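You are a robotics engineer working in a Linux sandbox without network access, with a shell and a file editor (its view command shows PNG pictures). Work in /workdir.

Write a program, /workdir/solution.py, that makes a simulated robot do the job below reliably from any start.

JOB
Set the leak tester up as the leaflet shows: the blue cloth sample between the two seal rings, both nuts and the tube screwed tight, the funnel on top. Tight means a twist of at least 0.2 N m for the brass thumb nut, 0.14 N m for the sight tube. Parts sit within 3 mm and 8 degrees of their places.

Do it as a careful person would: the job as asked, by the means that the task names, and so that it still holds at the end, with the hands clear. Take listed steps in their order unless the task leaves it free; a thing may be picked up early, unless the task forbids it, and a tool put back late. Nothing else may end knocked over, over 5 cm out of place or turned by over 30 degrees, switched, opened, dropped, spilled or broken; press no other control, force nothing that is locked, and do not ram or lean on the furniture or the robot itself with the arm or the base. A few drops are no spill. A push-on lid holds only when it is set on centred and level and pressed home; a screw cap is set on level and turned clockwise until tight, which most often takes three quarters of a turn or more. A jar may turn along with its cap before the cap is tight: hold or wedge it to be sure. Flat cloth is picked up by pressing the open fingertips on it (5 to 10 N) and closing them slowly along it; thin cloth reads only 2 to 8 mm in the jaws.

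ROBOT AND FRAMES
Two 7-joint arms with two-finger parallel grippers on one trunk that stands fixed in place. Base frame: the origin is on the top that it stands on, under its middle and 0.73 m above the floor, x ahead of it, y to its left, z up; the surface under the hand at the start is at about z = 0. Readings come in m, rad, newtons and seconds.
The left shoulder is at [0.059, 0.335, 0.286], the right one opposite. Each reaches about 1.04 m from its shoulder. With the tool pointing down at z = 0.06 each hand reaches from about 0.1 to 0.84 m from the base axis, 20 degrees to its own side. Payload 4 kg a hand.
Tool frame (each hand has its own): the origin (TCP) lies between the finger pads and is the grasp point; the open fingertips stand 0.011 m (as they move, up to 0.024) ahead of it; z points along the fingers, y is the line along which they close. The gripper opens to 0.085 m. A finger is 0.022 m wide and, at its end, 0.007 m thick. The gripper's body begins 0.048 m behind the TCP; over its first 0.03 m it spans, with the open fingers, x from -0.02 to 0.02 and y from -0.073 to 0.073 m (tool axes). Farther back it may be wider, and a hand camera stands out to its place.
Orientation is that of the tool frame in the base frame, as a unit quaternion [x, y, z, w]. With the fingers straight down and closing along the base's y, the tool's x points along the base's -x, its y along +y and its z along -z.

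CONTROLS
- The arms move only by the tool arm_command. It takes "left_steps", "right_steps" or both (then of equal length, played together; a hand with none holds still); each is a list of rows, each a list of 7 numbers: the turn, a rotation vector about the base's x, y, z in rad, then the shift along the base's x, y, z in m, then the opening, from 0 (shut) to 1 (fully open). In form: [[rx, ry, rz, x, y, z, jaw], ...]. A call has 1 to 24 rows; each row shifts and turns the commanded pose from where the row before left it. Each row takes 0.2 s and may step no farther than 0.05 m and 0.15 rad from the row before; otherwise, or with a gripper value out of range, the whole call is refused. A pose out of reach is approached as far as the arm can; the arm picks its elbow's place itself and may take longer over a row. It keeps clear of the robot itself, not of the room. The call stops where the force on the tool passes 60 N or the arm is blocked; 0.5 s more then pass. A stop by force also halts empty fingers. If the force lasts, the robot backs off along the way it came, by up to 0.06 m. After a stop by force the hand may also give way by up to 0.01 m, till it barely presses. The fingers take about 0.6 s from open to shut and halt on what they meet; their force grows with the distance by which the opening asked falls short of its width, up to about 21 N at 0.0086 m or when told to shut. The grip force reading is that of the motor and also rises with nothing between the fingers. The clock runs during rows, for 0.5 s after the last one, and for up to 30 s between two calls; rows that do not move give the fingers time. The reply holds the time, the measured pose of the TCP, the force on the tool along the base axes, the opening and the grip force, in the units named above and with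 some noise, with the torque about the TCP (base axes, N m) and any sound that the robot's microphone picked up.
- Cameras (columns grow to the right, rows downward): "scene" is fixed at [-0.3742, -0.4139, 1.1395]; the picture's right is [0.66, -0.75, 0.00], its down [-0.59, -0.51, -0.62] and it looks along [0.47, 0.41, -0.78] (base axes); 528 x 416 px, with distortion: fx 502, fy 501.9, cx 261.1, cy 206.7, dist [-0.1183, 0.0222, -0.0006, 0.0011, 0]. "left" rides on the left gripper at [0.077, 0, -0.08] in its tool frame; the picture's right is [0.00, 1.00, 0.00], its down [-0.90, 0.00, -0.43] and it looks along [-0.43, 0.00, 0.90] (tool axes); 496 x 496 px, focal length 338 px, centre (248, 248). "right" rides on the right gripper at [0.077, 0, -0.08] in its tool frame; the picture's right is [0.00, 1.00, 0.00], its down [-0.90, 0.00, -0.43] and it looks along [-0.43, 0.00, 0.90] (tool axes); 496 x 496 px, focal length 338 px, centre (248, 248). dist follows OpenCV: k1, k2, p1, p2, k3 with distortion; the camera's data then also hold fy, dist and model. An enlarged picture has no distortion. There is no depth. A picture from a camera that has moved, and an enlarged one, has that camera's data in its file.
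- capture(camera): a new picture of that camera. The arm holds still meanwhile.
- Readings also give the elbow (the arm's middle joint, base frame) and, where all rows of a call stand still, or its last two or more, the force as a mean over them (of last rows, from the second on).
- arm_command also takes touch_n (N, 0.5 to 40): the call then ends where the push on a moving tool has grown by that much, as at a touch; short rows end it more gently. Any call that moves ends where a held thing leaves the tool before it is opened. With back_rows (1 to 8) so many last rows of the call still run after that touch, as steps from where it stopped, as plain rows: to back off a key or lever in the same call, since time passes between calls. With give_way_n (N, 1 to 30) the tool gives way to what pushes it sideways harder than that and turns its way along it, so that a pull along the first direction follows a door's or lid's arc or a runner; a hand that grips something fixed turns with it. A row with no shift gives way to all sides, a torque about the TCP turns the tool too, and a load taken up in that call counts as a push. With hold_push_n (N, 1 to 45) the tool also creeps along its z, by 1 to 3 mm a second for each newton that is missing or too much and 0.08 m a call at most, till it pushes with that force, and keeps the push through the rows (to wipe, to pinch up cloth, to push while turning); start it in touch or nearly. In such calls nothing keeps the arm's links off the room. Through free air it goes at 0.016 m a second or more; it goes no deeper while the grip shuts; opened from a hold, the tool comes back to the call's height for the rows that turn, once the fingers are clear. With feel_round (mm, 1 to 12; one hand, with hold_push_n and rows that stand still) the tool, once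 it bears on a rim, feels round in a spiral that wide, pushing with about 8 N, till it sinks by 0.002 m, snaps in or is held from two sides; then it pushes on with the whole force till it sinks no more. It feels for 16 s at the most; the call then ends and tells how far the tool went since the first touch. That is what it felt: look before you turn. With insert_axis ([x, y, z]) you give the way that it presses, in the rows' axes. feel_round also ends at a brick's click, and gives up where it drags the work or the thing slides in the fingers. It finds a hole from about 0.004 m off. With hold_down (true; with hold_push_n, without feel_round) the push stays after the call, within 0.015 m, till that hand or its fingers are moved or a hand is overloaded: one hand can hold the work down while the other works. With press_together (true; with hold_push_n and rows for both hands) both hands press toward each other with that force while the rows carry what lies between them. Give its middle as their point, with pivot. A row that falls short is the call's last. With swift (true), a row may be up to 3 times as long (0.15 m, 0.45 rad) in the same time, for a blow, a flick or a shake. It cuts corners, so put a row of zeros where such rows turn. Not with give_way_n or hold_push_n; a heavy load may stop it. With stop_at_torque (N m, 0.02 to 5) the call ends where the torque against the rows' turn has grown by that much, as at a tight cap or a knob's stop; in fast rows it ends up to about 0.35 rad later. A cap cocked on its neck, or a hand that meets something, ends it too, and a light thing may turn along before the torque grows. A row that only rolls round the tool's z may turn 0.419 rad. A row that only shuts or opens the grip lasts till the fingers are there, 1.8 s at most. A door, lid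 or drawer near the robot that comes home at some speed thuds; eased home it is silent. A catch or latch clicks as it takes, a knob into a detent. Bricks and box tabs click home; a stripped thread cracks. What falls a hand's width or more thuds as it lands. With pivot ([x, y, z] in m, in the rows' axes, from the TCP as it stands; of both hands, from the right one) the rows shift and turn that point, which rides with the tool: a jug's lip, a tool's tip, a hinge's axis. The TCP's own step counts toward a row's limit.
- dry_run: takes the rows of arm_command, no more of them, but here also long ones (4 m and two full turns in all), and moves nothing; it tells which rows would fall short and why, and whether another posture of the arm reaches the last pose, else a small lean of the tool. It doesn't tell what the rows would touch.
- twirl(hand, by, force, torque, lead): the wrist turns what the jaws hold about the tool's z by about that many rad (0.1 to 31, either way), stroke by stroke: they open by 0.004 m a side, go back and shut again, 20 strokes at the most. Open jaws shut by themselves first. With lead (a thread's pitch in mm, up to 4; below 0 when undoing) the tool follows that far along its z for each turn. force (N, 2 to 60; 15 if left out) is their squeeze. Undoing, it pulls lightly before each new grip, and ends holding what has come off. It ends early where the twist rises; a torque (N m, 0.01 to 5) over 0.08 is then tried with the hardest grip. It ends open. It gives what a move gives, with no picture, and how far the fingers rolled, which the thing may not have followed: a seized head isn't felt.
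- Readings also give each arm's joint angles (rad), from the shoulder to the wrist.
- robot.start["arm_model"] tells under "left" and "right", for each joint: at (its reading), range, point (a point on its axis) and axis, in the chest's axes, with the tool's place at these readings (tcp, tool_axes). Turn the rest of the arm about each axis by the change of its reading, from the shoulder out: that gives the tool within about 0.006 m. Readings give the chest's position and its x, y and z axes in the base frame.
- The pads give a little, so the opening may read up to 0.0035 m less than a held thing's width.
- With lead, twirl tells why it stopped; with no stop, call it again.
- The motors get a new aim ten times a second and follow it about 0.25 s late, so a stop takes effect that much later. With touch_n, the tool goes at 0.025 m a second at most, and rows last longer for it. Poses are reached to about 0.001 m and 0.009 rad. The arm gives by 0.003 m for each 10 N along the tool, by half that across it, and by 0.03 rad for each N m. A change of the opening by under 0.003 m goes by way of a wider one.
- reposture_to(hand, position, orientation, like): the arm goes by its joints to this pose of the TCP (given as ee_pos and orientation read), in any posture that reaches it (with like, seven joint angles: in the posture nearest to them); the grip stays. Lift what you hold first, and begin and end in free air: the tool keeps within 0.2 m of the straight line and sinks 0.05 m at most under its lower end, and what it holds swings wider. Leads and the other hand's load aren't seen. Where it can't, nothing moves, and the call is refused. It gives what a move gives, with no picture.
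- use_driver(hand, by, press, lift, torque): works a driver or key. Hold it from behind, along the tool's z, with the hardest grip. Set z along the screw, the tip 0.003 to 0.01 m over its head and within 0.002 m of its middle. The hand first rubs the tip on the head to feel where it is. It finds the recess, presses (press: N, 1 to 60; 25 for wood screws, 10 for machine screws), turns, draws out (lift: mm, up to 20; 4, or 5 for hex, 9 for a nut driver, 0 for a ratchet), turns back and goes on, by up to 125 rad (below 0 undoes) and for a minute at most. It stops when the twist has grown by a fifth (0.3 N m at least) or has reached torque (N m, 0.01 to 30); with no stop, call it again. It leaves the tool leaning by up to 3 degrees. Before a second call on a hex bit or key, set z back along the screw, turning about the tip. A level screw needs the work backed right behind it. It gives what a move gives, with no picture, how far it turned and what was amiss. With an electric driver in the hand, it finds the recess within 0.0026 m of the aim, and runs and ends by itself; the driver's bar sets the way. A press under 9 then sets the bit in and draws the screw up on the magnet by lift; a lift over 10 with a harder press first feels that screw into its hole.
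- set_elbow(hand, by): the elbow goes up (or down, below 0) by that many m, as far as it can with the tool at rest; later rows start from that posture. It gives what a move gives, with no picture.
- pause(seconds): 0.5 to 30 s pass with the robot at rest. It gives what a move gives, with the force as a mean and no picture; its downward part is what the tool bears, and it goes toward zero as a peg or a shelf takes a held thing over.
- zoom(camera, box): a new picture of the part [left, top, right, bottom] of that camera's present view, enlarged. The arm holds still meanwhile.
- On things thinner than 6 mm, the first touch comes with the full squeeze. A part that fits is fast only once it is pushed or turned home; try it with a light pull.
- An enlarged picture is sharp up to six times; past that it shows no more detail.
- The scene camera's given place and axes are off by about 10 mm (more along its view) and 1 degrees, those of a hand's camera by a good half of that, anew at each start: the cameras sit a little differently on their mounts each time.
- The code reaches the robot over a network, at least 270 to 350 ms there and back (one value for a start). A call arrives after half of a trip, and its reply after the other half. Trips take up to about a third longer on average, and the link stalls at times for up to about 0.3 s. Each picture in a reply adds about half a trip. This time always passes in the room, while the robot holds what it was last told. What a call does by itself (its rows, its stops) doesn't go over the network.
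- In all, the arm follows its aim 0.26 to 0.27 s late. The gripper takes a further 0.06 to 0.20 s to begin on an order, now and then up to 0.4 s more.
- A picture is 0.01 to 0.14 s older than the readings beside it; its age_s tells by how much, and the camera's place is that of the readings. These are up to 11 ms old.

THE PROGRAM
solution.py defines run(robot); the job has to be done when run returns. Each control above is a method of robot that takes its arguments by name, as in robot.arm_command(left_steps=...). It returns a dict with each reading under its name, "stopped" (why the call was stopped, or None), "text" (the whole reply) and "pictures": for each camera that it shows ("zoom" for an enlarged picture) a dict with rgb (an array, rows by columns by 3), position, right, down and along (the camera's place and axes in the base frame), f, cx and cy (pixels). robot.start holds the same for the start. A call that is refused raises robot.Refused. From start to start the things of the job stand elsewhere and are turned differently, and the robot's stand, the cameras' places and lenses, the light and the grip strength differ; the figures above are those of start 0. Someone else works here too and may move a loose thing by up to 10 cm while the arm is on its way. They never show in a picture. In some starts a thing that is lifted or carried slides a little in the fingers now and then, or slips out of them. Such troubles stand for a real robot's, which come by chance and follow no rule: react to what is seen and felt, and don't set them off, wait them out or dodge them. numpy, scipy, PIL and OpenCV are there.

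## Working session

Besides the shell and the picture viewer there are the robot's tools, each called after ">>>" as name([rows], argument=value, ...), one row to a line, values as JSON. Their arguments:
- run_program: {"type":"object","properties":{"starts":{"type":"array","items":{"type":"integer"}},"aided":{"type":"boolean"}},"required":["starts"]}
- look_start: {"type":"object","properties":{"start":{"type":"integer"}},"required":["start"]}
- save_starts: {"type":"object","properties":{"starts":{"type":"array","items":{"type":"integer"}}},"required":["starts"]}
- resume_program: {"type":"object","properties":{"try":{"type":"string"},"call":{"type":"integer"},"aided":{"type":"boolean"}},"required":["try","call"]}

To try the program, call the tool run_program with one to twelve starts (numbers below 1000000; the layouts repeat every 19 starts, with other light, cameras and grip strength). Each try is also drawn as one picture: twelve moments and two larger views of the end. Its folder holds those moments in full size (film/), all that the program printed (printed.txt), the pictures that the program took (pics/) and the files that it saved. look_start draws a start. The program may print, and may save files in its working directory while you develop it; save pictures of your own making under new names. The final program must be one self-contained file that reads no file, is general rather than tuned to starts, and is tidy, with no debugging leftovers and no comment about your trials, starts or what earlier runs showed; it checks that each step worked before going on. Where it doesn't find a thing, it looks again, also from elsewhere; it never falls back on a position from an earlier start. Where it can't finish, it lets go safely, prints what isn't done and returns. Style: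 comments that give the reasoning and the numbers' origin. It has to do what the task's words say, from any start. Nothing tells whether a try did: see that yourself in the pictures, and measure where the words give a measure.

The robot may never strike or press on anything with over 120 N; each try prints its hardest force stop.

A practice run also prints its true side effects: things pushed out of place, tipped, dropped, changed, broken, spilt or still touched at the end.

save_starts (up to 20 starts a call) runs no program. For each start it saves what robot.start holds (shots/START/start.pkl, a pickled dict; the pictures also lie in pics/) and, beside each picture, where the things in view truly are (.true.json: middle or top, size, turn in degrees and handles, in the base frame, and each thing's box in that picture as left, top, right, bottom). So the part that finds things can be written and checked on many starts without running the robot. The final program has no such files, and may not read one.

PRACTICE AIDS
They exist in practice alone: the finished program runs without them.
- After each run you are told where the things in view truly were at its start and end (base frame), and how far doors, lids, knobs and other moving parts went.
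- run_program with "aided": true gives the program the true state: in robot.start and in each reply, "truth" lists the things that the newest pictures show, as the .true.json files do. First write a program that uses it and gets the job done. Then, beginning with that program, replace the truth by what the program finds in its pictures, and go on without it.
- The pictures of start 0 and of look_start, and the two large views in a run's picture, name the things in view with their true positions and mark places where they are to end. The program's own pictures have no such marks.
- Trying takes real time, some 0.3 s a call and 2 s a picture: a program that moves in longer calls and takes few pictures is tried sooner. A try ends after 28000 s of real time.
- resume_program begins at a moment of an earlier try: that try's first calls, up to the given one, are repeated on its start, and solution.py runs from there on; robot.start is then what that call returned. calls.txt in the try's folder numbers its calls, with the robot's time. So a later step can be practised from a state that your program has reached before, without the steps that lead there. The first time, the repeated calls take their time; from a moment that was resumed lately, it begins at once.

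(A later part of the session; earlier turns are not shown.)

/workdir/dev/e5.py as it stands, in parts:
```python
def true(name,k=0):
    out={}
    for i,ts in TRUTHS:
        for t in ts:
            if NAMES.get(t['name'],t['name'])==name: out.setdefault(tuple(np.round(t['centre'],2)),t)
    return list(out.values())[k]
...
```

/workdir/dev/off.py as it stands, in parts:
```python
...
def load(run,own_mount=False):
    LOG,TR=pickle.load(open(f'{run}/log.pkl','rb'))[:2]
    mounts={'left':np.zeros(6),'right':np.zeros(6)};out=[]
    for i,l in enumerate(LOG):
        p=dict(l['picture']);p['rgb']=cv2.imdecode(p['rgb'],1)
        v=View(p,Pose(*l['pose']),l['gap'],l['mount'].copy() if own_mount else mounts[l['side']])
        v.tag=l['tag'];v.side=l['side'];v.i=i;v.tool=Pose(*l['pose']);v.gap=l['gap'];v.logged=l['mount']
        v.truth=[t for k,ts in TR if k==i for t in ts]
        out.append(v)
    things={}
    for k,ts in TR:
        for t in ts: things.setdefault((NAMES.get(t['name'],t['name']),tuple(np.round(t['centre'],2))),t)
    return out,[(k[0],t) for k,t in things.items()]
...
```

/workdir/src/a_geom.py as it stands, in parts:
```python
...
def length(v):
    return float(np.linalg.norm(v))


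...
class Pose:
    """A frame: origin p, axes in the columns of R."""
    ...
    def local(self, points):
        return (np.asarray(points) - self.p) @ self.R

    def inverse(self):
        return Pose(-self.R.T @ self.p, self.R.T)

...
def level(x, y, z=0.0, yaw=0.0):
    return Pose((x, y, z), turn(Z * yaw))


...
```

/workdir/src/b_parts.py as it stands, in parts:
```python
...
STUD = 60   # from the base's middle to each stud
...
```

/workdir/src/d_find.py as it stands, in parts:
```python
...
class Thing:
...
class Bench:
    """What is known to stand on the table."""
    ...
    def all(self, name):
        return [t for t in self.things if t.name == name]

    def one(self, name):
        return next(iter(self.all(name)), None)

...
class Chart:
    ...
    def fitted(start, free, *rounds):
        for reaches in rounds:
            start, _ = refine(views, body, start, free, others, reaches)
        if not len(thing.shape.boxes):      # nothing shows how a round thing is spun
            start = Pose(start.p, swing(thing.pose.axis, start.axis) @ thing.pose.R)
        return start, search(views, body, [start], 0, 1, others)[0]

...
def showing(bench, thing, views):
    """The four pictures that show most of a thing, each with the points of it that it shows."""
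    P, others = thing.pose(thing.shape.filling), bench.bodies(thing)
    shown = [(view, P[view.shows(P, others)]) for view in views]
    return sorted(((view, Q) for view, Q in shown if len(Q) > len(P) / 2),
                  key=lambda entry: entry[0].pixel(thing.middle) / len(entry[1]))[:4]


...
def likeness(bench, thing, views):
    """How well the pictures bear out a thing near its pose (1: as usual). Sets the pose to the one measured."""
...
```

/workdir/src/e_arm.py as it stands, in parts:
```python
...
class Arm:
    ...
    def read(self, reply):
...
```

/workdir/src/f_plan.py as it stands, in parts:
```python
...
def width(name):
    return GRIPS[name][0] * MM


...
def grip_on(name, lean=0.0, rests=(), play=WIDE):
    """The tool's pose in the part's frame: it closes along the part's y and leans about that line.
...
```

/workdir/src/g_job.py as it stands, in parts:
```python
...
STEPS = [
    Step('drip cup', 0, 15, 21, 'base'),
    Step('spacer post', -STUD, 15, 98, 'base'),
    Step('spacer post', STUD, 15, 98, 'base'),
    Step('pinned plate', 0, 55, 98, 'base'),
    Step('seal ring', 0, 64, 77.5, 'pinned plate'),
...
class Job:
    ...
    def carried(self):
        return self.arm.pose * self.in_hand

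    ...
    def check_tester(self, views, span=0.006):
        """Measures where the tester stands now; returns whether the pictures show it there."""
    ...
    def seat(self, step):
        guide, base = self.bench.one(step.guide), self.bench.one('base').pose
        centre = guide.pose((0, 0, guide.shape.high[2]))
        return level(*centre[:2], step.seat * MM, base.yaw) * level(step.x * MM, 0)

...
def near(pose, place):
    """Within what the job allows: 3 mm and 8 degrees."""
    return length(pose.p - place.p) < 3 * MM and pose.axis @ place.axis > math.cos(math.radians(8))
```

```bash
cd /workdir; cat > dev/k5.py <<'EOF'
# likeness of the open parts of the stack in the pictures taken before a fit
exec(open('/workdir/dev/off.py').read())
for f in('e_arm','f_plan','g_job'): exec(compile(open(f'/workdir/src/{f}.py').read(),f,'exec'))
def dev(*a):pass
for run in sys.argv[1:]:
    V,_=load('/workdir/runs/'+run,True);n=int(run.split('start')[1])%19
    T=[t for c in('scene','left','right') for t in json.load(open(f"/workdir/shots/{n}/pics/000_{c}.true.json"))['things'] if t['name']=='tester base']
    if not T: continue
    job=Job.__new__(Job);b=job.bench=Bench([(0,0)]);b.things.append(Thing('base',level(*T[0]['centre'][:2],0,np.radians(T[0]['yaw']))));job.fitted={}
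    groups=[(k,list(g)) for k,g in itertools.groupby(V,key=lambda v:v.tag)];out=[];k=0
    for tag,g in groups:
        if k>9: break
        step=STEPS[k]
        if tag!='place '+step.name: continue
        v=g[0]
        if length((v.tool.p-b.one('base').pose.p)[:2])>.1 or v.tool.p[2]<.11: continue
        job.part=Thing(step.name,Pose());job.in_hand=grip_on(step.name).inverse();b.things.append(job.part)
        class A: pose=v.tool
        job.arm=A;job.part.pose=job.carried();job.check_tester([v])
        for s,t in job.fitted.items():
            if not s.twist and all(o.seat<=s.seat for o in job.fitted):
                p=t.pose
                if showing(b,t,[v]):
                    m=likeness(b,t,[v]);out.append('%d>%s %.2f %.1f%s'%(k,s.name[:3],m,length(t.pose.p-p.p)*1e3,'' if m>.6 and near(t.pose,p) else ' !!(%d)'%v.i))
                else: out.append('%d>%s -'%(k,s.name[:3]))
                t.pose=p
        b.things.remove(job.part)
        if g[-1].gap>width(step.name)+.003 and length((g[-1].tool.p-b.one('base').pose.p)[:2])<.08:
            st=step
            if step.x:
                x=np.sign(b.one('base').pose.local(g[-1].tool.p)[0]);st=step._replace(x=x*STUD)
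            t=Thing(step.name,job.seat(st));t.fitted=True;b.things.append(t);job.fitted[st]=t;k+=1
    print(run,' | '.join(out),flush=True)
EOF
R=$(ls runs/01[48]_*/log.pkl runs/020_*/log.pkl | sed 's/runs\///; s/\/log.pkl//'); A=$(echo $R | tr ' ' '\n' | awk 'NR%2'); B=$(echo $R | tr ' ' '\n' | awk 'NR%2==0'); (OMP_NUM_THREADS=1 timeout 560 python3 dev/k5.py $A > /tmp/k4a 2>&1 & OMP_NUM_THREADS=1 timeout 560 python3 dev/k5.py $B > /tmp/k4b 2>&1; wait); cat /tmp/k4a /tmp/k4b
```

```text
014_start41 1>dri 0.92 0.1 | 2>dri 0.84 0.6 | 2>spa - | 3>dri - | 3>spa - | 3>spa - | 4>pin 0.98 0.0 | 5>sea 0.00 0.0 !!(46) | 6>sam 0.00 0.0 !!(50) | 7>sea 0.80 0.4 | 8>soc -
014_start46 1>dri 0.88 0.2 | 2>dri 0.88 0.5 | 2>spa 0.00 0.0 !!(33) | 3>dri 0.00 0.0 !!(37) | 3>spa - | 3>spa 0.99 0.7 | 4>pin 0.90 0.1 | 5>sea 0.62 0.9 | 6>sam 0.00 0.0 !!(50) | 7>sea 0.81 1.3 | 8>soc 0.76 0.1
014_start52 1>dri 0.84 0.4 | 2>dri 0.89 0.4 | 2>spa - | 3>dri 0.86 0.1 | 3>spa 0.00 0.0 !!(46) | 3>spa 0.83 6.7 !!(46) | 4>pin 1.00 0.1 | 5>sea 0.64 1.0 | 6>sam 0.82 0.5 | 7>sea 0.84 1.6 | 8>soc -
014_start61 1>dri 0.90 0.2 | 2>dri 0.85 0.3 | 2>spa 0.00 0.0 !!(32) | 3>dri 0.85 0.6 | 3>spa - | 3>spa 0.77 0.7 | 4>pin 0.97 0.2 | 5>sea 0.60 0.5 !!(48) | 6>sam 0.84 0.9 | 7>sea 0.84 0.9 | 8>soc -
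018_start12 1>dri 0.89 1.0 | 2>dri 0.83 1.5 | 2>spa 0.00 0.0 !!(66) | 3>dri 0.00 0.0 !!(73) | 3>spa - | 3>spa 0.78 0.3 | 4>pin 0.98 0.3 | 5>sea 0.63 1.0 | 6>sam 0.87 0.2 | 7>sea 0.76 1.1 | 8>soc 0.87 0.1
018_start5 1>dri 0.89 2.0 | 2>dri 0.81 1.3 | 2>spa - | 3>dri 0.87 1.7 | 3>spa 0.00 0.0 !!(171) | 3>spa 0.00 0.0 !!(171) | 4>pin 0.97 0.2 | 5>sea 0.00 0.0 !!(200) | 6>sam 0.00 0.0 !!(204) | 7>sea 0.74 0.5 | 8>soc - | 8>soc -
020_start120 1>dri 0.91 1.3 | 2>dri 0.74 4.7 !!(33) | 2>spa - | 3>dri 0.88 0.4 | 3>spa - | 3>spa 1.10 0.8 | 4>pin 0.00 0.0 !!(45) | 5>sea 0.00 0.0 !!(52) | 6>sam 0.00 0.0 !!(69) | 7>sea 0.81 0.4 | 8>soc 0.83 0.0
020_start125 1>dri 0.88 1.8 | 2>dri - | 2>spa - | 3>dri 0.84 0.2 | 3>spa - | 3>spa 1.01 0.7 | 4>pin 0.97 0.2 | 5>sea 0.66 0.8 | 6>sam 0.00 0.0 !!(77) | 7>sea 0.00 0.0 !!(81) | 8>soc 0.82 0.1
020_start130 1>dri 0.86 3.5 !!(28) | 2>dri 0.88 0.7 | 2>spa - | 3>dri 0.78 1.1 | 3>spa 0.95 0.4 | 3>spa - | 4>pin 0.94 0.2 | 5>sea 0.65 1.4 | 6>sam 0.86 0.9 | 7>sea 0.80 0.8 | 8>soc -
014_start43 1>dri 0.88 1.1 | 2>dri 0.84 0.8 | 2>spa - | 3>dri 0.89 1.2 | 3>spa 0.00 0.0 !!(36) | 3>spa 0.00 0.0 !!(36) | 4>pin 0.95 0.1 | 5>sea 0.00 0.0 !!(45) | 6>sam 0.00 0.0 !!(49) | 7>sea 0.79 0.8 | 8>soc -
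014_start48 1>dri 0.91 0.6 | 2>dri - | 2>spa - | 3>dri - | 3>spa - | 3>spa - | 4>pin 0.95 0.5 | 5>sea 0.66 0.6 | 6>sam 0.00 0.0 !!(52) | 7>sea 0.84 0.7 | 8>soc -
014_start58 1>dri 0.82 0.8 | 2>dri 0.88 1.2 | 2>spa - | 3>dri 0.82 0.5 | 3>spa 0.86 0.7 | 3>spa -
018_start1 1>dri 0.83 2.1 | 2>dri 0.90 0.9 | 2>spa - | 3>dri - | 3>spa - | 3>spa 0.81 9.1 !!(59) | 4>pin 0.92 0.2 | 5>sea 0.59 0.5 !!(78) | 6>sam 0.00 0.0 !!(82) | 7>sea 0.77 0.4 | 8>soc -
018_start3 1>dri 0.90 0.2 | 2>dri 0.70 7.5 !!(36) | 2>spa - | 3>dri 0.79 0.8 | 3>spa 0.00 0.0 !!(46) | 3>spa 0.93 0.7 | 4>pin 0.99 0.1 | 5>sea 0.00 0.0 !!(55) | 6>sam 0.00 0.0 !!(59) | 7>sea 0.82 0.7 | 8>soc -
020_start116 1>dri 0.87 0.9 | 2>dri 0.80 2.4 | 2>spa - | 3>dri - | 3>spa - | 3>spa 0.93 0.1 | 4>pin 0.99 0.1 | 5>sea 0.69 0.5 | 6>sam 0.87 0.2 | 7>sea 0.81 0.4 | 8>soc -
020_start123 1>dri 0.88 0.3 | 2>dri 0.83 0.7 | 2>spa - | 3>dri 0.00 0.0 !!(37) | 3>spa 0.91 0.5 | 3>spa - | 4>pin 0.97 0.1 | 5>sea 0.64 1.6 | 6>sam 0.00 0.0 !!(50) | 7>sea 0.82 0.6 | 8>soc -
020_start129 1>dri 0.88 0.7 | 2>dri - | 2>spa - | 3>dri 0.92 0.5 | 3>spa 0.00 0.0 !!(42) | 3>spa 0.00 0.0 !!(42) | 4>pin 0.98 0.2 | 5>sea 0.72 0.9 | 6>sam 0.87 0.1 | 7>sea 0.79 0.2 | 8>soc -
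020_start131 1>dri 0.87 0.5 | 2>dri 0.77 3.1 !!(32) | 2>spa - | 3>dri 0.92 0.3 | 3>spa 0.00 0.0 !!(36) | 3>spa - | 4>pin 0.94 0.2 | 5>sea 0.73 1.3 | 6>sam 0.87 0.9 | 6>sam 0.88 2.5 | 7>sea 0.77 0.7 | 7>sea 0.00 0.0 !!(101) | 8>soc 0.76 1.6
```

```bash
cd /workdir && wc -l src/*.py && cat final.sh mk.sh pr.sh dev/ed.py
```

```text
    15 src/0_head.py
   191 src/a_geom.py
   108 src/b_parts.py
   191 src/c_vision.py
   318 src/d_find.py
   214 src/e_arm.py
   235 src/f_plan.py
   684 src/g_job.py
     4 src/h_main.py
  1960 total
#!/bin/bash
cd /workdir; python3 build.py --final src/0_head.py src/a_geom.py src/b_parts.py src/c_vision.py src/d_find.py src/e_arm.py src/f_plan.py src/g_job.py src/h_main.py
#!/bin/bash
cd /workdir; python3 build.py src/a_geom.py src/b_parts.py src/c_vision.py src/d_find.py src/e_arm.py src/f_plan.py src/g_job.py dev/devlog.py ${@:-dev/main.py}
#!/bin/bash
# pr.sh RUN : printed.txt made short
grep -a -v '^$' runs/$1/printed.txt | sed -E 's/STOP stopped in row ([0-9]+) \((left|right) hand\): the force on the tool changed[^|]*/TOUCH\1 /g; s/the twist at the wrist rose[a-z ]*/TIGHT /g; s/\(array\(//g; s/  +/ /g; s/\[ /[/g; s/ \]/]/g; s/-0\.0 /0 /g; s/DRY (left|right) [a-z]+ hand would fall short: row[s]? [0-9, ]+/DRY /g; s/; another posture[^|]*//g'
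class Ed:
    def __init__(s,f): s.p='/workdir/src/'+f+'.py' if '/' not in f else f; s.s=open(s.p).read()
    def rep(s,a,b):
        assert s.s.count(a)==1,(s.s.count(a),a)
        s.s=s.s.replace(a,b); s.save()
    def between(s,a,b,new):
        i=s.s.index(a);j=s.s.index(b,i) if b else len(s.s)
        s.s=s.s[:i]+new+s.s[j:]; s.save()
    def save(s): open(s.p,'w').write(s.s)
```

```bash
cd /workdir && sed -n 1,420p src/g_job.py
```

```text
# ---------------------------------------------------------------- the job

class Step(typing.NamedTuple):
    """A step of the leaflet; lengths in mm. The heights, above the table, add up from the parts' sizes;
    a thread's start and pitch are as the hand feels them."""
    name: str
    x: float            # along the base
    seat: float         # the part's underside when it is home
    entry: float        # the top of what guides it there
    guide: str
    start: float = 0    # for a screwed part: its underside where the thread takes
    pitch: float = 0
    twist: float = 0    # N m: 0.05 over what the job asks for, and less than the 0.3 that a 21 N grip holds


STEPS = [
    Step('drip cup', 0, 15, 21, 'base'),
    Step('spacer post', -STUD, 15, 98, 'base'),
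    Step('spacer post', STUD, 15, 98, 'base'),
    Step('pinned plate', 0, 55, 98, 'base'),
    Step('seal ring', 0, 64, 77.5, 'pinned plate'),
    Step('sample hoop', 0, 69, 77.5, 'pinned plate'),
    Step('seal ring', 0, 74, 77.5, 'pinned plate'),
    Step('socket plate', 0, 79, 98, 'base'),
    Step('thumb nut', -STUD, 88, 98, 'base', 93.6, 1, 0.25),
    Step('thumb nut', STUD, 88, 98, 'base', 93.6, 1, 0.25),
    Step('sight tube', 0, 88, 100, 'socket plate', 93.6, 2, 0.19),
    Step('funnel', 0, 212, 228, 'sight tube'),
]
WANTED = collections.Counter(['leaflet', 'base', 'parts board', *(step.name for step in STEPS)])
# Where the hands look for things: arm, azimuth from its shoulder (outward positive), the wrist's radius, lean.
LOOKOUTS = [(1, -0.8, 0.26, 0.25), (1, -0.1, 0.26, 0.25), (0, -0.7, 0.26, 0.25), (0, 0.0, 0.26, 0.25),
            (0, 0.7, 0.26, 0.25), (0, 1.2, 0.27, 0.0), (0, 0.3, 0.42, 0.25), (0, -0.3, 0.42, 0.25),
            (0, -1.2, 0.27, 0.0), (1, -1.2, 0.27, 0.0), (1, -0.5, 0.42, 0.25), (1, 0.5, 0.27, 0.1)]


class Job:
    def __init__(self, robot):
        self.robot = robot
        self.arms = [Arm(robot, 'left'), Arm(robot, 'right')]
        self.bench = Bench([(0, 0), *(arm.shoulder for arm in self.arms)])
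        self.arm = self.arms[0]     # the one at work
        self.part = None            # the thing it works on
        self.plan = None            # how
        self.in_hand = None         # that thing's pose in the tool's frame, while it is held
        self.fitted = {}            # step: its part on the tester
        self.tight = set()          # the steps whose part has been screwed tight

    # -- getting about

    def held(self):
        return [self.part] if self.in_hand else []

    def clearance(self, poses):
        space, gap = Space(self.bench, *self.held()), max(self.arm.gap, self.arm.jaw * FULL_GAP)
        return (space.clearance(pose, gap, self.in_hand and (self.part.shape, self.in_hand)) for pose in poses)

    def travel(self, goal):
        """Takes the lowest route that is clear, so that a part that slips out has not far to fall."""
        arm, asked = self.arm, 0
        if arm.wound_up(0.9) and arm.pose.p[2] > 0.28 and not self.in_hand:
            if next(self.clearance([arm.pose.moved(Z * -0.05)])) > 0.05:     # the tool may sink that far meanwhile
                arm.unwind()
        ends = list(zip((arm.pose, goal), self.clearance((arm.pose, goal))))
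        heights = min(arm.pose.p[2], goal.p[2]) + np.arange(12) * 0.03
        for height, pull_in in itertools.product(heights, (0, 0.08, -0.06)):
            route = arm.route(arm.pose, goal, height, pull_in)
            # 18 mm covers the corners that the arm cuts; near its ends a route can't be clearer than they are.
            margins = [min(0.018, *(clear - 3 * MM + 0.1 * length((pose.p - end.p)[:2]) for end, clear in ends))
                       for pose in route]
            if asked < 6 and all(clear > margin for clear, margin in zip(self.clearance(route), margins)):
                asked += 1
                if arm.can_follow(route):
                    self.follow(route)
                    if length(arm.pose.p - goal.p) >= 0.01: dev('SHORT', ((arm.pose.p - goal.p) * 1e3).round(), arm.text[:150])  # DEV
                    return not arm.stopped and length(arm.pose.p - goal.p) < 0.01
        return False

    def uncharted(self, pose):
        """Whether the hand may meet a wall there: it is off the ground where the things stood, and farther
        from the shoulder than with the arm folded."""
        return any(length((corner - self.arm.shoulder)[:2]) > 0.385 and self.bench.inside(corner) < -0.12
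                   for corner in pose(HAND_BODY.corners))

    def follow(self, route):
        """Follows a route; where it is uncharted, slowly and by touch."""
        arm = self.arm
        safe = list(itertools.takewhile(lambda pose: not self.uncharted(pose), route))
        arm.follow(safe or route[:1])
        if len(safe) < len(route) and not arm.stopped:
            dev('WARY', len(route) - len(safe))  # DEV
            arm.follow([arm.pose, *route[len(safe):]], touch_n=10)
            if arm.stopped and self.uncharted(arm.pose):
                into = unit((arm.pose.p - self.bench.one('base').pose.p) * (1, 1, 0))
                self.bench.felt.append((max(arm.pose(HAND_BODY.corners), key=into.dot), into))
                arm.straight(arm.pose.moved(into * -0.03))
                raise Trouble(f'the {arm.side} hand has touched something at {arm.pose.p.round(2)}')

    def travel_near(self, poses, margin=0.02):
        """Goes to the first of these poses that is possible."""
        poses = [pose for pose in poses if self.arm.strain(pose) < math.inf]
        return any(clear > margin and self.travel(pose) for pose, clear in zip(poses, self.clearance(poses)))

    def go(self, goal):
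        if not self.travel(goal):
            self.arm.failures.append(goal)
            raise Trouble(f'the {self.arm.side} hand finds no way to {goal.p.round(2)}')

    def above(self, pose, least=RISE):
        """The nearest pose over this one at which the hand and its load are well clear of everything."""
        poses = [pose.moved(way_out(pose) * (least + more)) for more in np.arange(0, 0.1, 0.015)]
        clear = (p for p, room in zip(poses, self.clearance(poses)) if room > 0.01 and self.arm.strain(p) < math.inf)
        return next(clear, poses[0])

    def rise(self, least=RISE):
        self.arm.straight(self.above(self.arm.pose, least), step=0.012)

    def sticks(self, force):
        """Lifts the part a little; returns whether it resists that with that force."""
        self.arm.straight(self.arm.pose.moved(way_out(self.arm.pose) * 0.012), touch_n=force)
        return bool(self.arm.stopped)

    def park(self, arm):
        """Moves the arm to its own side, as far round as the wall allows."""
        if not arm.parked:
            self.arm = arm
            azimuths = np.arange(1.0, -0.5, -0.2) * arm.outward
            self.travel_near([arm.posed(azimuth, 0.28, 0.3, arm.outward) for azimuth in azimuths], 0.03)
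            arm.parked = True

    def use(self, arm):
        self.park(self.arms[arm is self.arms[0]])
        self.arm, arm.parked = arm, False

    # -- looking for things

    def look_at(self, point, distance, twist, aside=0.0, half_width=None):
        """A picture of the point from high up (the tube may stand anywhere), near that twist if the arm can."""
        options = []
        for more, lean in itertools.product(np.arange(-3, 4) * 0.4, (0.0, 0.25, -0.25, 0.5)):
            tool = Pose(R=tool_axes(bearing(point - self.arm.shoulder) - twist - more, lean))
            tool = tool.moved(point - (tool * CAMERA)((aside, -0.1 * distance, distance)))
            options.append((abs(more) + abs(lean) + self.arm.strain(tool), tool))
        if self.travel_near([tool for _, tool in sorted(options, key=lambda option: option[0]) if tool.p[2] > 0.19]):
            return [self.arm.look(point if half_width else None, half_width)]
        return []

    def look_round(self, lookouts, offset=0.0):
        views = []
        for index, azimuth, radius, lean in lookouts:
            self.use(self.arms[index])
            azimuth = (azimuth - offset) * self.arm.outward
            pointing = heading(azimuth) * math.sin(lean) - Z * math.cos(lean)
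            if self.travel_near([self.arm.posed(azimuth, radius, 0.31, 0.0, pointing)]):
                views.append(self.arm.look())
        return views

    def chart(self, views):
        return Chart(views, [(t.shape, t.pose) for t in self.bench.things if t.name in ('leaflet', 'column')])

    def recognise(self, views, names=tuple(LOOKS)):
        """Looks in the pictures for what is missing of these; returns whether all is there now."""
        chart = self.chart(views)
        for name in names:
            if len(self.bench.all(name)) < WANTED[name]:
                find(self.bench, chart, name, WANTED[name] - len(self.bench.all(name)))
                dev('find', name, [(t.middle.round(3), round(t.pose.axis[2], 2), round(t.dev[0], 2)) for t in self.bench.all(name) if not t.fitted])  # DEV
        return all(len(self.bench.all(name)) == WANTED[name] for name in names)

    def survey(self):
        """Finds the leaflet first, since it tells where the wall is, then the base, then all the rest."""
        TAG[0] = 'start'  # DEV
        views = [arm.view(self.robot.start['pictures'][arm.side]) for arm in self.arms]
        TAG[0] = 'survey'  # DEV
        for self.arm in self.arms:
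            if not self.recognise(views, ['leaflet']):
                for azimuth in (bearing(self.arm.wrist(self.arm.pose)), -0.7 * self.arm.outward):
                    if self.travel_near([self.arm.posed(azimuth, 0.27, 0.33)]):
                        views.append(self.arm.look())
        views += self.look_round(LOOKOUTS[:5])
        if not self.recognise(views, ['leaflet', 'base']):
            views += self.look_round(LOOKOUTS, 0.3)
            self.recognise(views, ['leaflet', 'base'])
        if not self.bench.one('base'):
            raise Trouble('the base is nowhere to be seen')
        TAG[0] = 'calib'  # DEV
        for arm in self.arms:
            self.calibrate(arm, [view for view in views if view.mount is arm.mount])
        for leaflet in self.bench.all('leaflet'):
            likeness(self.bench, leaflet, views)
        TAG[0] = 'survey2'  # DEV
        self.recognise(views + self.look_round(LOOKOUTS[:4:-1]))
        self.bench.stake_out()

    def calibrate(self, arm, views):
        """The cameras sit some 5 mm off their given places. The base, seen from all round, tells how."""
        self.use(arm)
        for more in (0.0, 0.4):
            for twist, distance, aside in ((-1.6, 0.3, 0.06), (-0.5, 0.36, -0.09), (0.5, 0.3, 0.08), (1.6, 0.3, -0.05)):
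                views += self.look_at(self.bench.one('base').pose(Z * 0.03), distance, twist + more, aside, 0.125)
            fit = calibrate(self.bench, views)
            dev('calib', arm.side, len(views), (arm.mount * 1e3).round(1), round(fit, 2))  # DEV
            if fit > 0.7:
                return
            arm.mount[:] = 0
        raise Trouble(f'the {arm.side} camera does not show the base as it should')

    def close_views(self, point):
        return [view for twist in (-0.9, 0.9) for view in self.look_at(point * (1, 1, 0) + Z * 0.02, 0.36, twist)]

    def review(self, views):
        """Follows up the loose things that these pictures should show and don't: they have been moved."""
        for thing in self.bench.others(*self.bench.tester(), *self.held()):
            known = thing.pose
            if thing.name in LOOKS and showing(self.bench, thing, views) and likeness(self.bench, thing, views) < 0.6:
                dev('doubt', thing.name)  # DEV
                self.bench.things.remove(thing)
                if not self.recognise(views, [thing.name]):
                    self.bench.things.append(thing)     # till it is seen elsewhere, keep clear of its place
            thing.pose = known

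    def examine(self, suspect):
        """Looks at a suspect from three sides; returns (likeness, thing) for what is there."""
        def unease(arm):    # an arm moves most freely about 0.38 from its shoulder
            return abs(length((suspect.middle - arm.shoulder)[:2]) - 0.38) + 0.1 * arm.parked

        views, enlarged = [], []
        for arm in sorted(self.arms, key=unease):
            for twist in (-1.2, 0.0, 1.2) if len(views) < 2 else ():
                self.use(arm)
                for view in self.look_at(suspect.middle, 0.3, twist):
                    views.append(view)
                    enlarged.append(arm.look(suspect.middle, suspect.shape.size / 2 + 0.03))
        return identify(self.bench, suspect, views, enlarged) if views else (0.0, suspect)

    def seek(self, step):
        """Looks for the step's part: where it was last, then all round, then all round from other places.

        The fewer places are left, the less likeness is enough.
        """
        TAG[0] = 'seek'  # DEV
        views = self.close_views(self.part.middle) if self.part else []
        set_down, self.part, found = self.part and self.part.fitted, None, []
        for offset, enough in ((None, 0.7), (0.0, 0.65), (0.3, 0.55))[not views:]:
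            if offset is not None:
                views += self.look_round(LOOKOUTS, offset)
                self.review(views)
            if set_down and self.in_place(step, views):
                return
            likeliest = suspects(self.bench, self.chart(views), step.name, self.first_rest(step))
            for suspect in likeliest[:2 if offset is None else 4]:
                if all(match < 0.85 and length((suspect.middle - thing.middle)[:2]) > 0.01 for match, thing in found):
                    found.append(self.examine(suspect))
                    dev('examined', suspect.middle.round(3), found[-1][1].middle.round(3), found[-1][1].pose.axis.round(2), round(found[-1][0], 2))  # DEV
            if found and ranked(found)[0][0] > enough:
                self.bench.things.append(ranked(found)[0][1])
                return
        if all(thing.fitted for thing in self.bench.all(step.name)):
            raise Lost(f'the {step.name} is nowhere to be seen')

    def in_place(self, step, views):
        """Whether a part that was felt to reach its seat is seen there after all."""
        thing = Thing(step.name, self.seat(step))
        thing.fitted, expected = True, thing.pose
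        if likeness(self.bench, thing, views) < 0.8 or not near(thing.pose, expected):
            return False
        self.bench.things.append(thing)
        self.fitted[step] = thing
        return True

    # -- handling

    def beside(self, hover):
        """Poses near this one that give a second angle of view."""
        shifts = [hover.R @ shift * (1, 1, 0) + Z * 0.02 for shift in (Y * 0.07, Y * -0.07, X * 0.06, X * -0.06)]
        shifts[:2] = sorted(shifts[:2], key=lambda shift: length(hover.p + shift - self.arm.pose.p))
        return [hover.moved(shift) for shift in (*shifts, Z * 0.08)]

    def reach(self, grip, play):
        """Measures the part from close by and brings the open fingers round it."""
        arm, thing = self.arm, self.part
        arm.jaw = min(1.0, (width(thing.name) + play) / FULL_GAP)
        out, half_width = way_out(thing.pose * grip), thing.shape.size / 2 + 0.012
        hover = self.above(thing.pose * grip)
        views = [arm.look(thing.middle, half_width)] if self.travel_near(self.beside(hover), 0.015) else []
        self.go(hover)
        views.append(arm.look(thing.middle, half_width))
        pose, match = locate(self.bench, thing, views, 0.012)
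        dev('found', ((pose.p - thing.pose.p) * 1e3).round(1), 'z %.1f' % (pose.p[2] * 1e3), pose.axis.round(2), round(match, 2))  # DEV
        if match < 0.3:     # no more than bare table and other things' edges give
            raise Trouble(f'the {thing.name} is not where it was')
        thing.pose = pose
        grasp = pose * grip
        arm.settle(grasp.moved(out * (hover.p - grasp.p)[2] / out[2]), 1.5 * MM, 5 * MM)
        arm.straight(grasp.moved(out * 2 * MM), touch_n=5)
        if length(arm.pose.p - grasp.p) > (4 if arm.stopped else 6) * MM:
            arm.failures.append(grasp)
            raise Trouble(f'the fingers were held up on their way to the {thing.name}')
        arm.settle(grasp, 0.4 * MM, 0.5 * MM)

    def pick(self):
        """Grips the part and lifts it; returns whether it has come free."""
        arm, thing, planned = self.arm, self.part, self.plan.grip.inverse()
        self.reach(self.plan.grip, self.plan.play)
        seen = arm.pose.inverse() * thing.pose
        arm.open_to(0)
        dev('gap %.1f' % (arm.gap * 1e3), ((seen.p - planned.p) * 1e3).round(1), arm.force)  # DEV
        if not -5 * MM < arm.gap - width(thing.name) < 2 * MM:      # the pads give by up to 3.5 mm
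            raise Trouble(f'the fingers closed to {arm.gap / MM:.0f} mm and not on the {thing.name}')
        # Closing brings the part to the middle between the pads and squares it with them.
        self.in_hand = planned.moved((seen.p - planned.p) * (1, 0, 1))
        if self.sticks(12):     # far more than any part weighs
            return False
        self.rise(RISE - 0.012)
        return True

    def look_at_part(self, pose):
        return self.arm.look(pose(self.part.shape.middle), self.part.shape.size / 2 + 0.008)

    def carried(self):
        return self.arm.pose * self.in_hand

    def check_hold(self, view):
        """Measures how the part sits in the fingers. It may have slid down or swung about the closing
        line, or have been pushed along the pads before they closed. Returns whether it was recognised."""
        body, start, (x, y, z) = [(self.part.shape, Pose())], self.carried(), self.arm.pose.R.T
        tips = Pose(self.arm.pose(Z * (fingertip(self.arm.gap) - 4 * MM)))

        def judged(pose):
            return search([view], body, [pose], 0, 1)[0], pose

        match, pose = judged(refine([view], body, start, freedoms([x * MM, y * 0.3 * MM, z * 0.3 * MM], [y * 0.01]))[0])
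        guesses = [tips.moved(Z * -down, y * angle) * tips.inverse() * start
                   for down in np.arange(0, 0.016, 0.001) for angle in np.arange(-5, 6) * 0.06]
        guesses += [start.moved(np.cross(y, Z) * way) for way in np.arange(-0.5, 0.5, 0.01) * self.part.shape.size]
        free = freedoms([x * 2 * MM, y * 0.3 * MM, z * 2 * MM], [y * 0.05])
        slid = judged(refine([view], body, search([view], body, guesses, 0, 1)[1], free)[0])
        dev('hold', (start.local(pose.p) * 1e3).round(1), round(match, 2))  # DEV
        if slid[0] > match + 0.07: dev('slid', (start.local(slid[1].p) * 1e3).round(1), turn_of(start.R.T @ slid[1].R)[1].round(2), round(slid[0], 2))  # DEV
        if slid[0] > match + 0.17:      # so many guesses gain about 0.1 by chance alone
            match, pose = slid
        self.in_hand = self.arm.pose.inverse() * pose
        return match > 0.3

    def check_tester(self, views, span=0.006):
        """Measures where the tester stands now; returns whether the pictures show it there."""
        base, parts = self.bench.one('base').pose, self.bench.tester()
        bodies = [(t.shape, base.inverse() * t.pose) for t in parts]
        others = self.bench.bodies(*parts, *self.held()) + [(t.shape, self.carried()) for t in self.held()]
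        _, pose = search(views, bodies, [base * level(0, 0, 0, a * span) for a in (0, -5, 5)], span, span / 10, others)
        pose, fit = refine(views, bodies, pose, freedoms([X * 0.01, Y * 0.01], [Z * 0.02]), others)
        dev('tester', ((pose.p - base.p) * 1e3)[:2].round(1), '%.3f' % wrap(pose.yaw - base.yaw), round(fit, 2))  # DEV
        if fit > 0.5:
            self.move_tester(pose)
        return fit > 0.5

    def move_tester(self, pose):
        change = pose * self.bench.one('base').pose.inverse()
        for part in self.bench.tester():
            part.pose = change * part.pose

    def find_tester(self):
        """Looks for the tester afresh, in case it has been moved."""
        TAG[0] = 'seek tester'  # DEV
        base = self.bench.one('base').pose
        views = self.close_views(base.p)
        rest = Bench([])
        rest.things = self.bench.others(*self.bench.tester(), *self.held())
        find(rest, Chart(views, []), 'base', 1)
        for found in rest.all('base'):
            either_way = found.pose, found.pose * level(0, 0, 0, math.pi)
            self.move_tester(min(either_way, key=lambda pose: abs(wrap(pose.yaw - base.yaw))))
        self.check_tester(views)

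    def seat(self, step):
        guide, base = self.bench.one(step.guide), self.bench.one('base').pose
        centre = guide.pose((0, 0, guide.shape.high[2]))
        return level(*centre[:2], step.seat * MM, base.yaw) * level(step.x * MM, 0)

    def first_rest(self, step):
        """Where the step's part comes to rest when it is put on: on its seat, or on its thread."""
        return standing(self.seat(step), (step.start or step.seat) * MM)

    def press_down(self, floor, push=4):
        """Lets the hand creep down, which holds its line better than rows do, till the part is borne.

        Returns how far above that floor it then is. The creep is 1.6 mm a row.
        """
        arm = self.arm
        for _ in range(5):
            before = self.carried().p[2]
            rows = arm.still(int(np.clip(4 + (before - floor) / (1.6 * MM), 4, 24)))
            arm.play(rows, hold_push_n=push, insert_axis=[0, 0, -1])
            now = self.carried().p[2]
            if arm.stopped or arm.force[2] > push / 2 or before - now < 0.5 * MM or now < floor - 4 * MM:
                break
        dev('press %.1f' % (now * 1e3), arm.force)  # DEV
        return now - floor

    def let_go(self, play):
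        self.part.pose, self.in_hand = self.carried(), None
        self.arm.open_to(width(self.part.name) + play)

    def stand_down(self, planner, rest):
        """Leaves the part on a free spot of the table."""
        arm, thing = self.arm, self.part
        _, end = planner.spot_for(arm, self.in_hand.inverse(), rest)
        if not end:
            raise Trouble(f'there is no free spot for the {thing.name}')
        self.go(end.moved(Z * 0.04) * self.in_hand.inverse())
        self.check_hold(self.look_at_part(self.carried()))
        above = end.moved(Z * 8 * MM) * self.in_hand.inverse()
        arm.straight(above, touch_n=5)
        if not arm.stopped:
            arm.settle(above, 2 * MM, 3 * MM)
        self.press_down(end.p[2], 3)
        self.let_go(WIDE if thing.pose.axis[2] > 0.9 else NARROW)
        thing.pose = at_rest(self.bench, thing, thing.pose)
```

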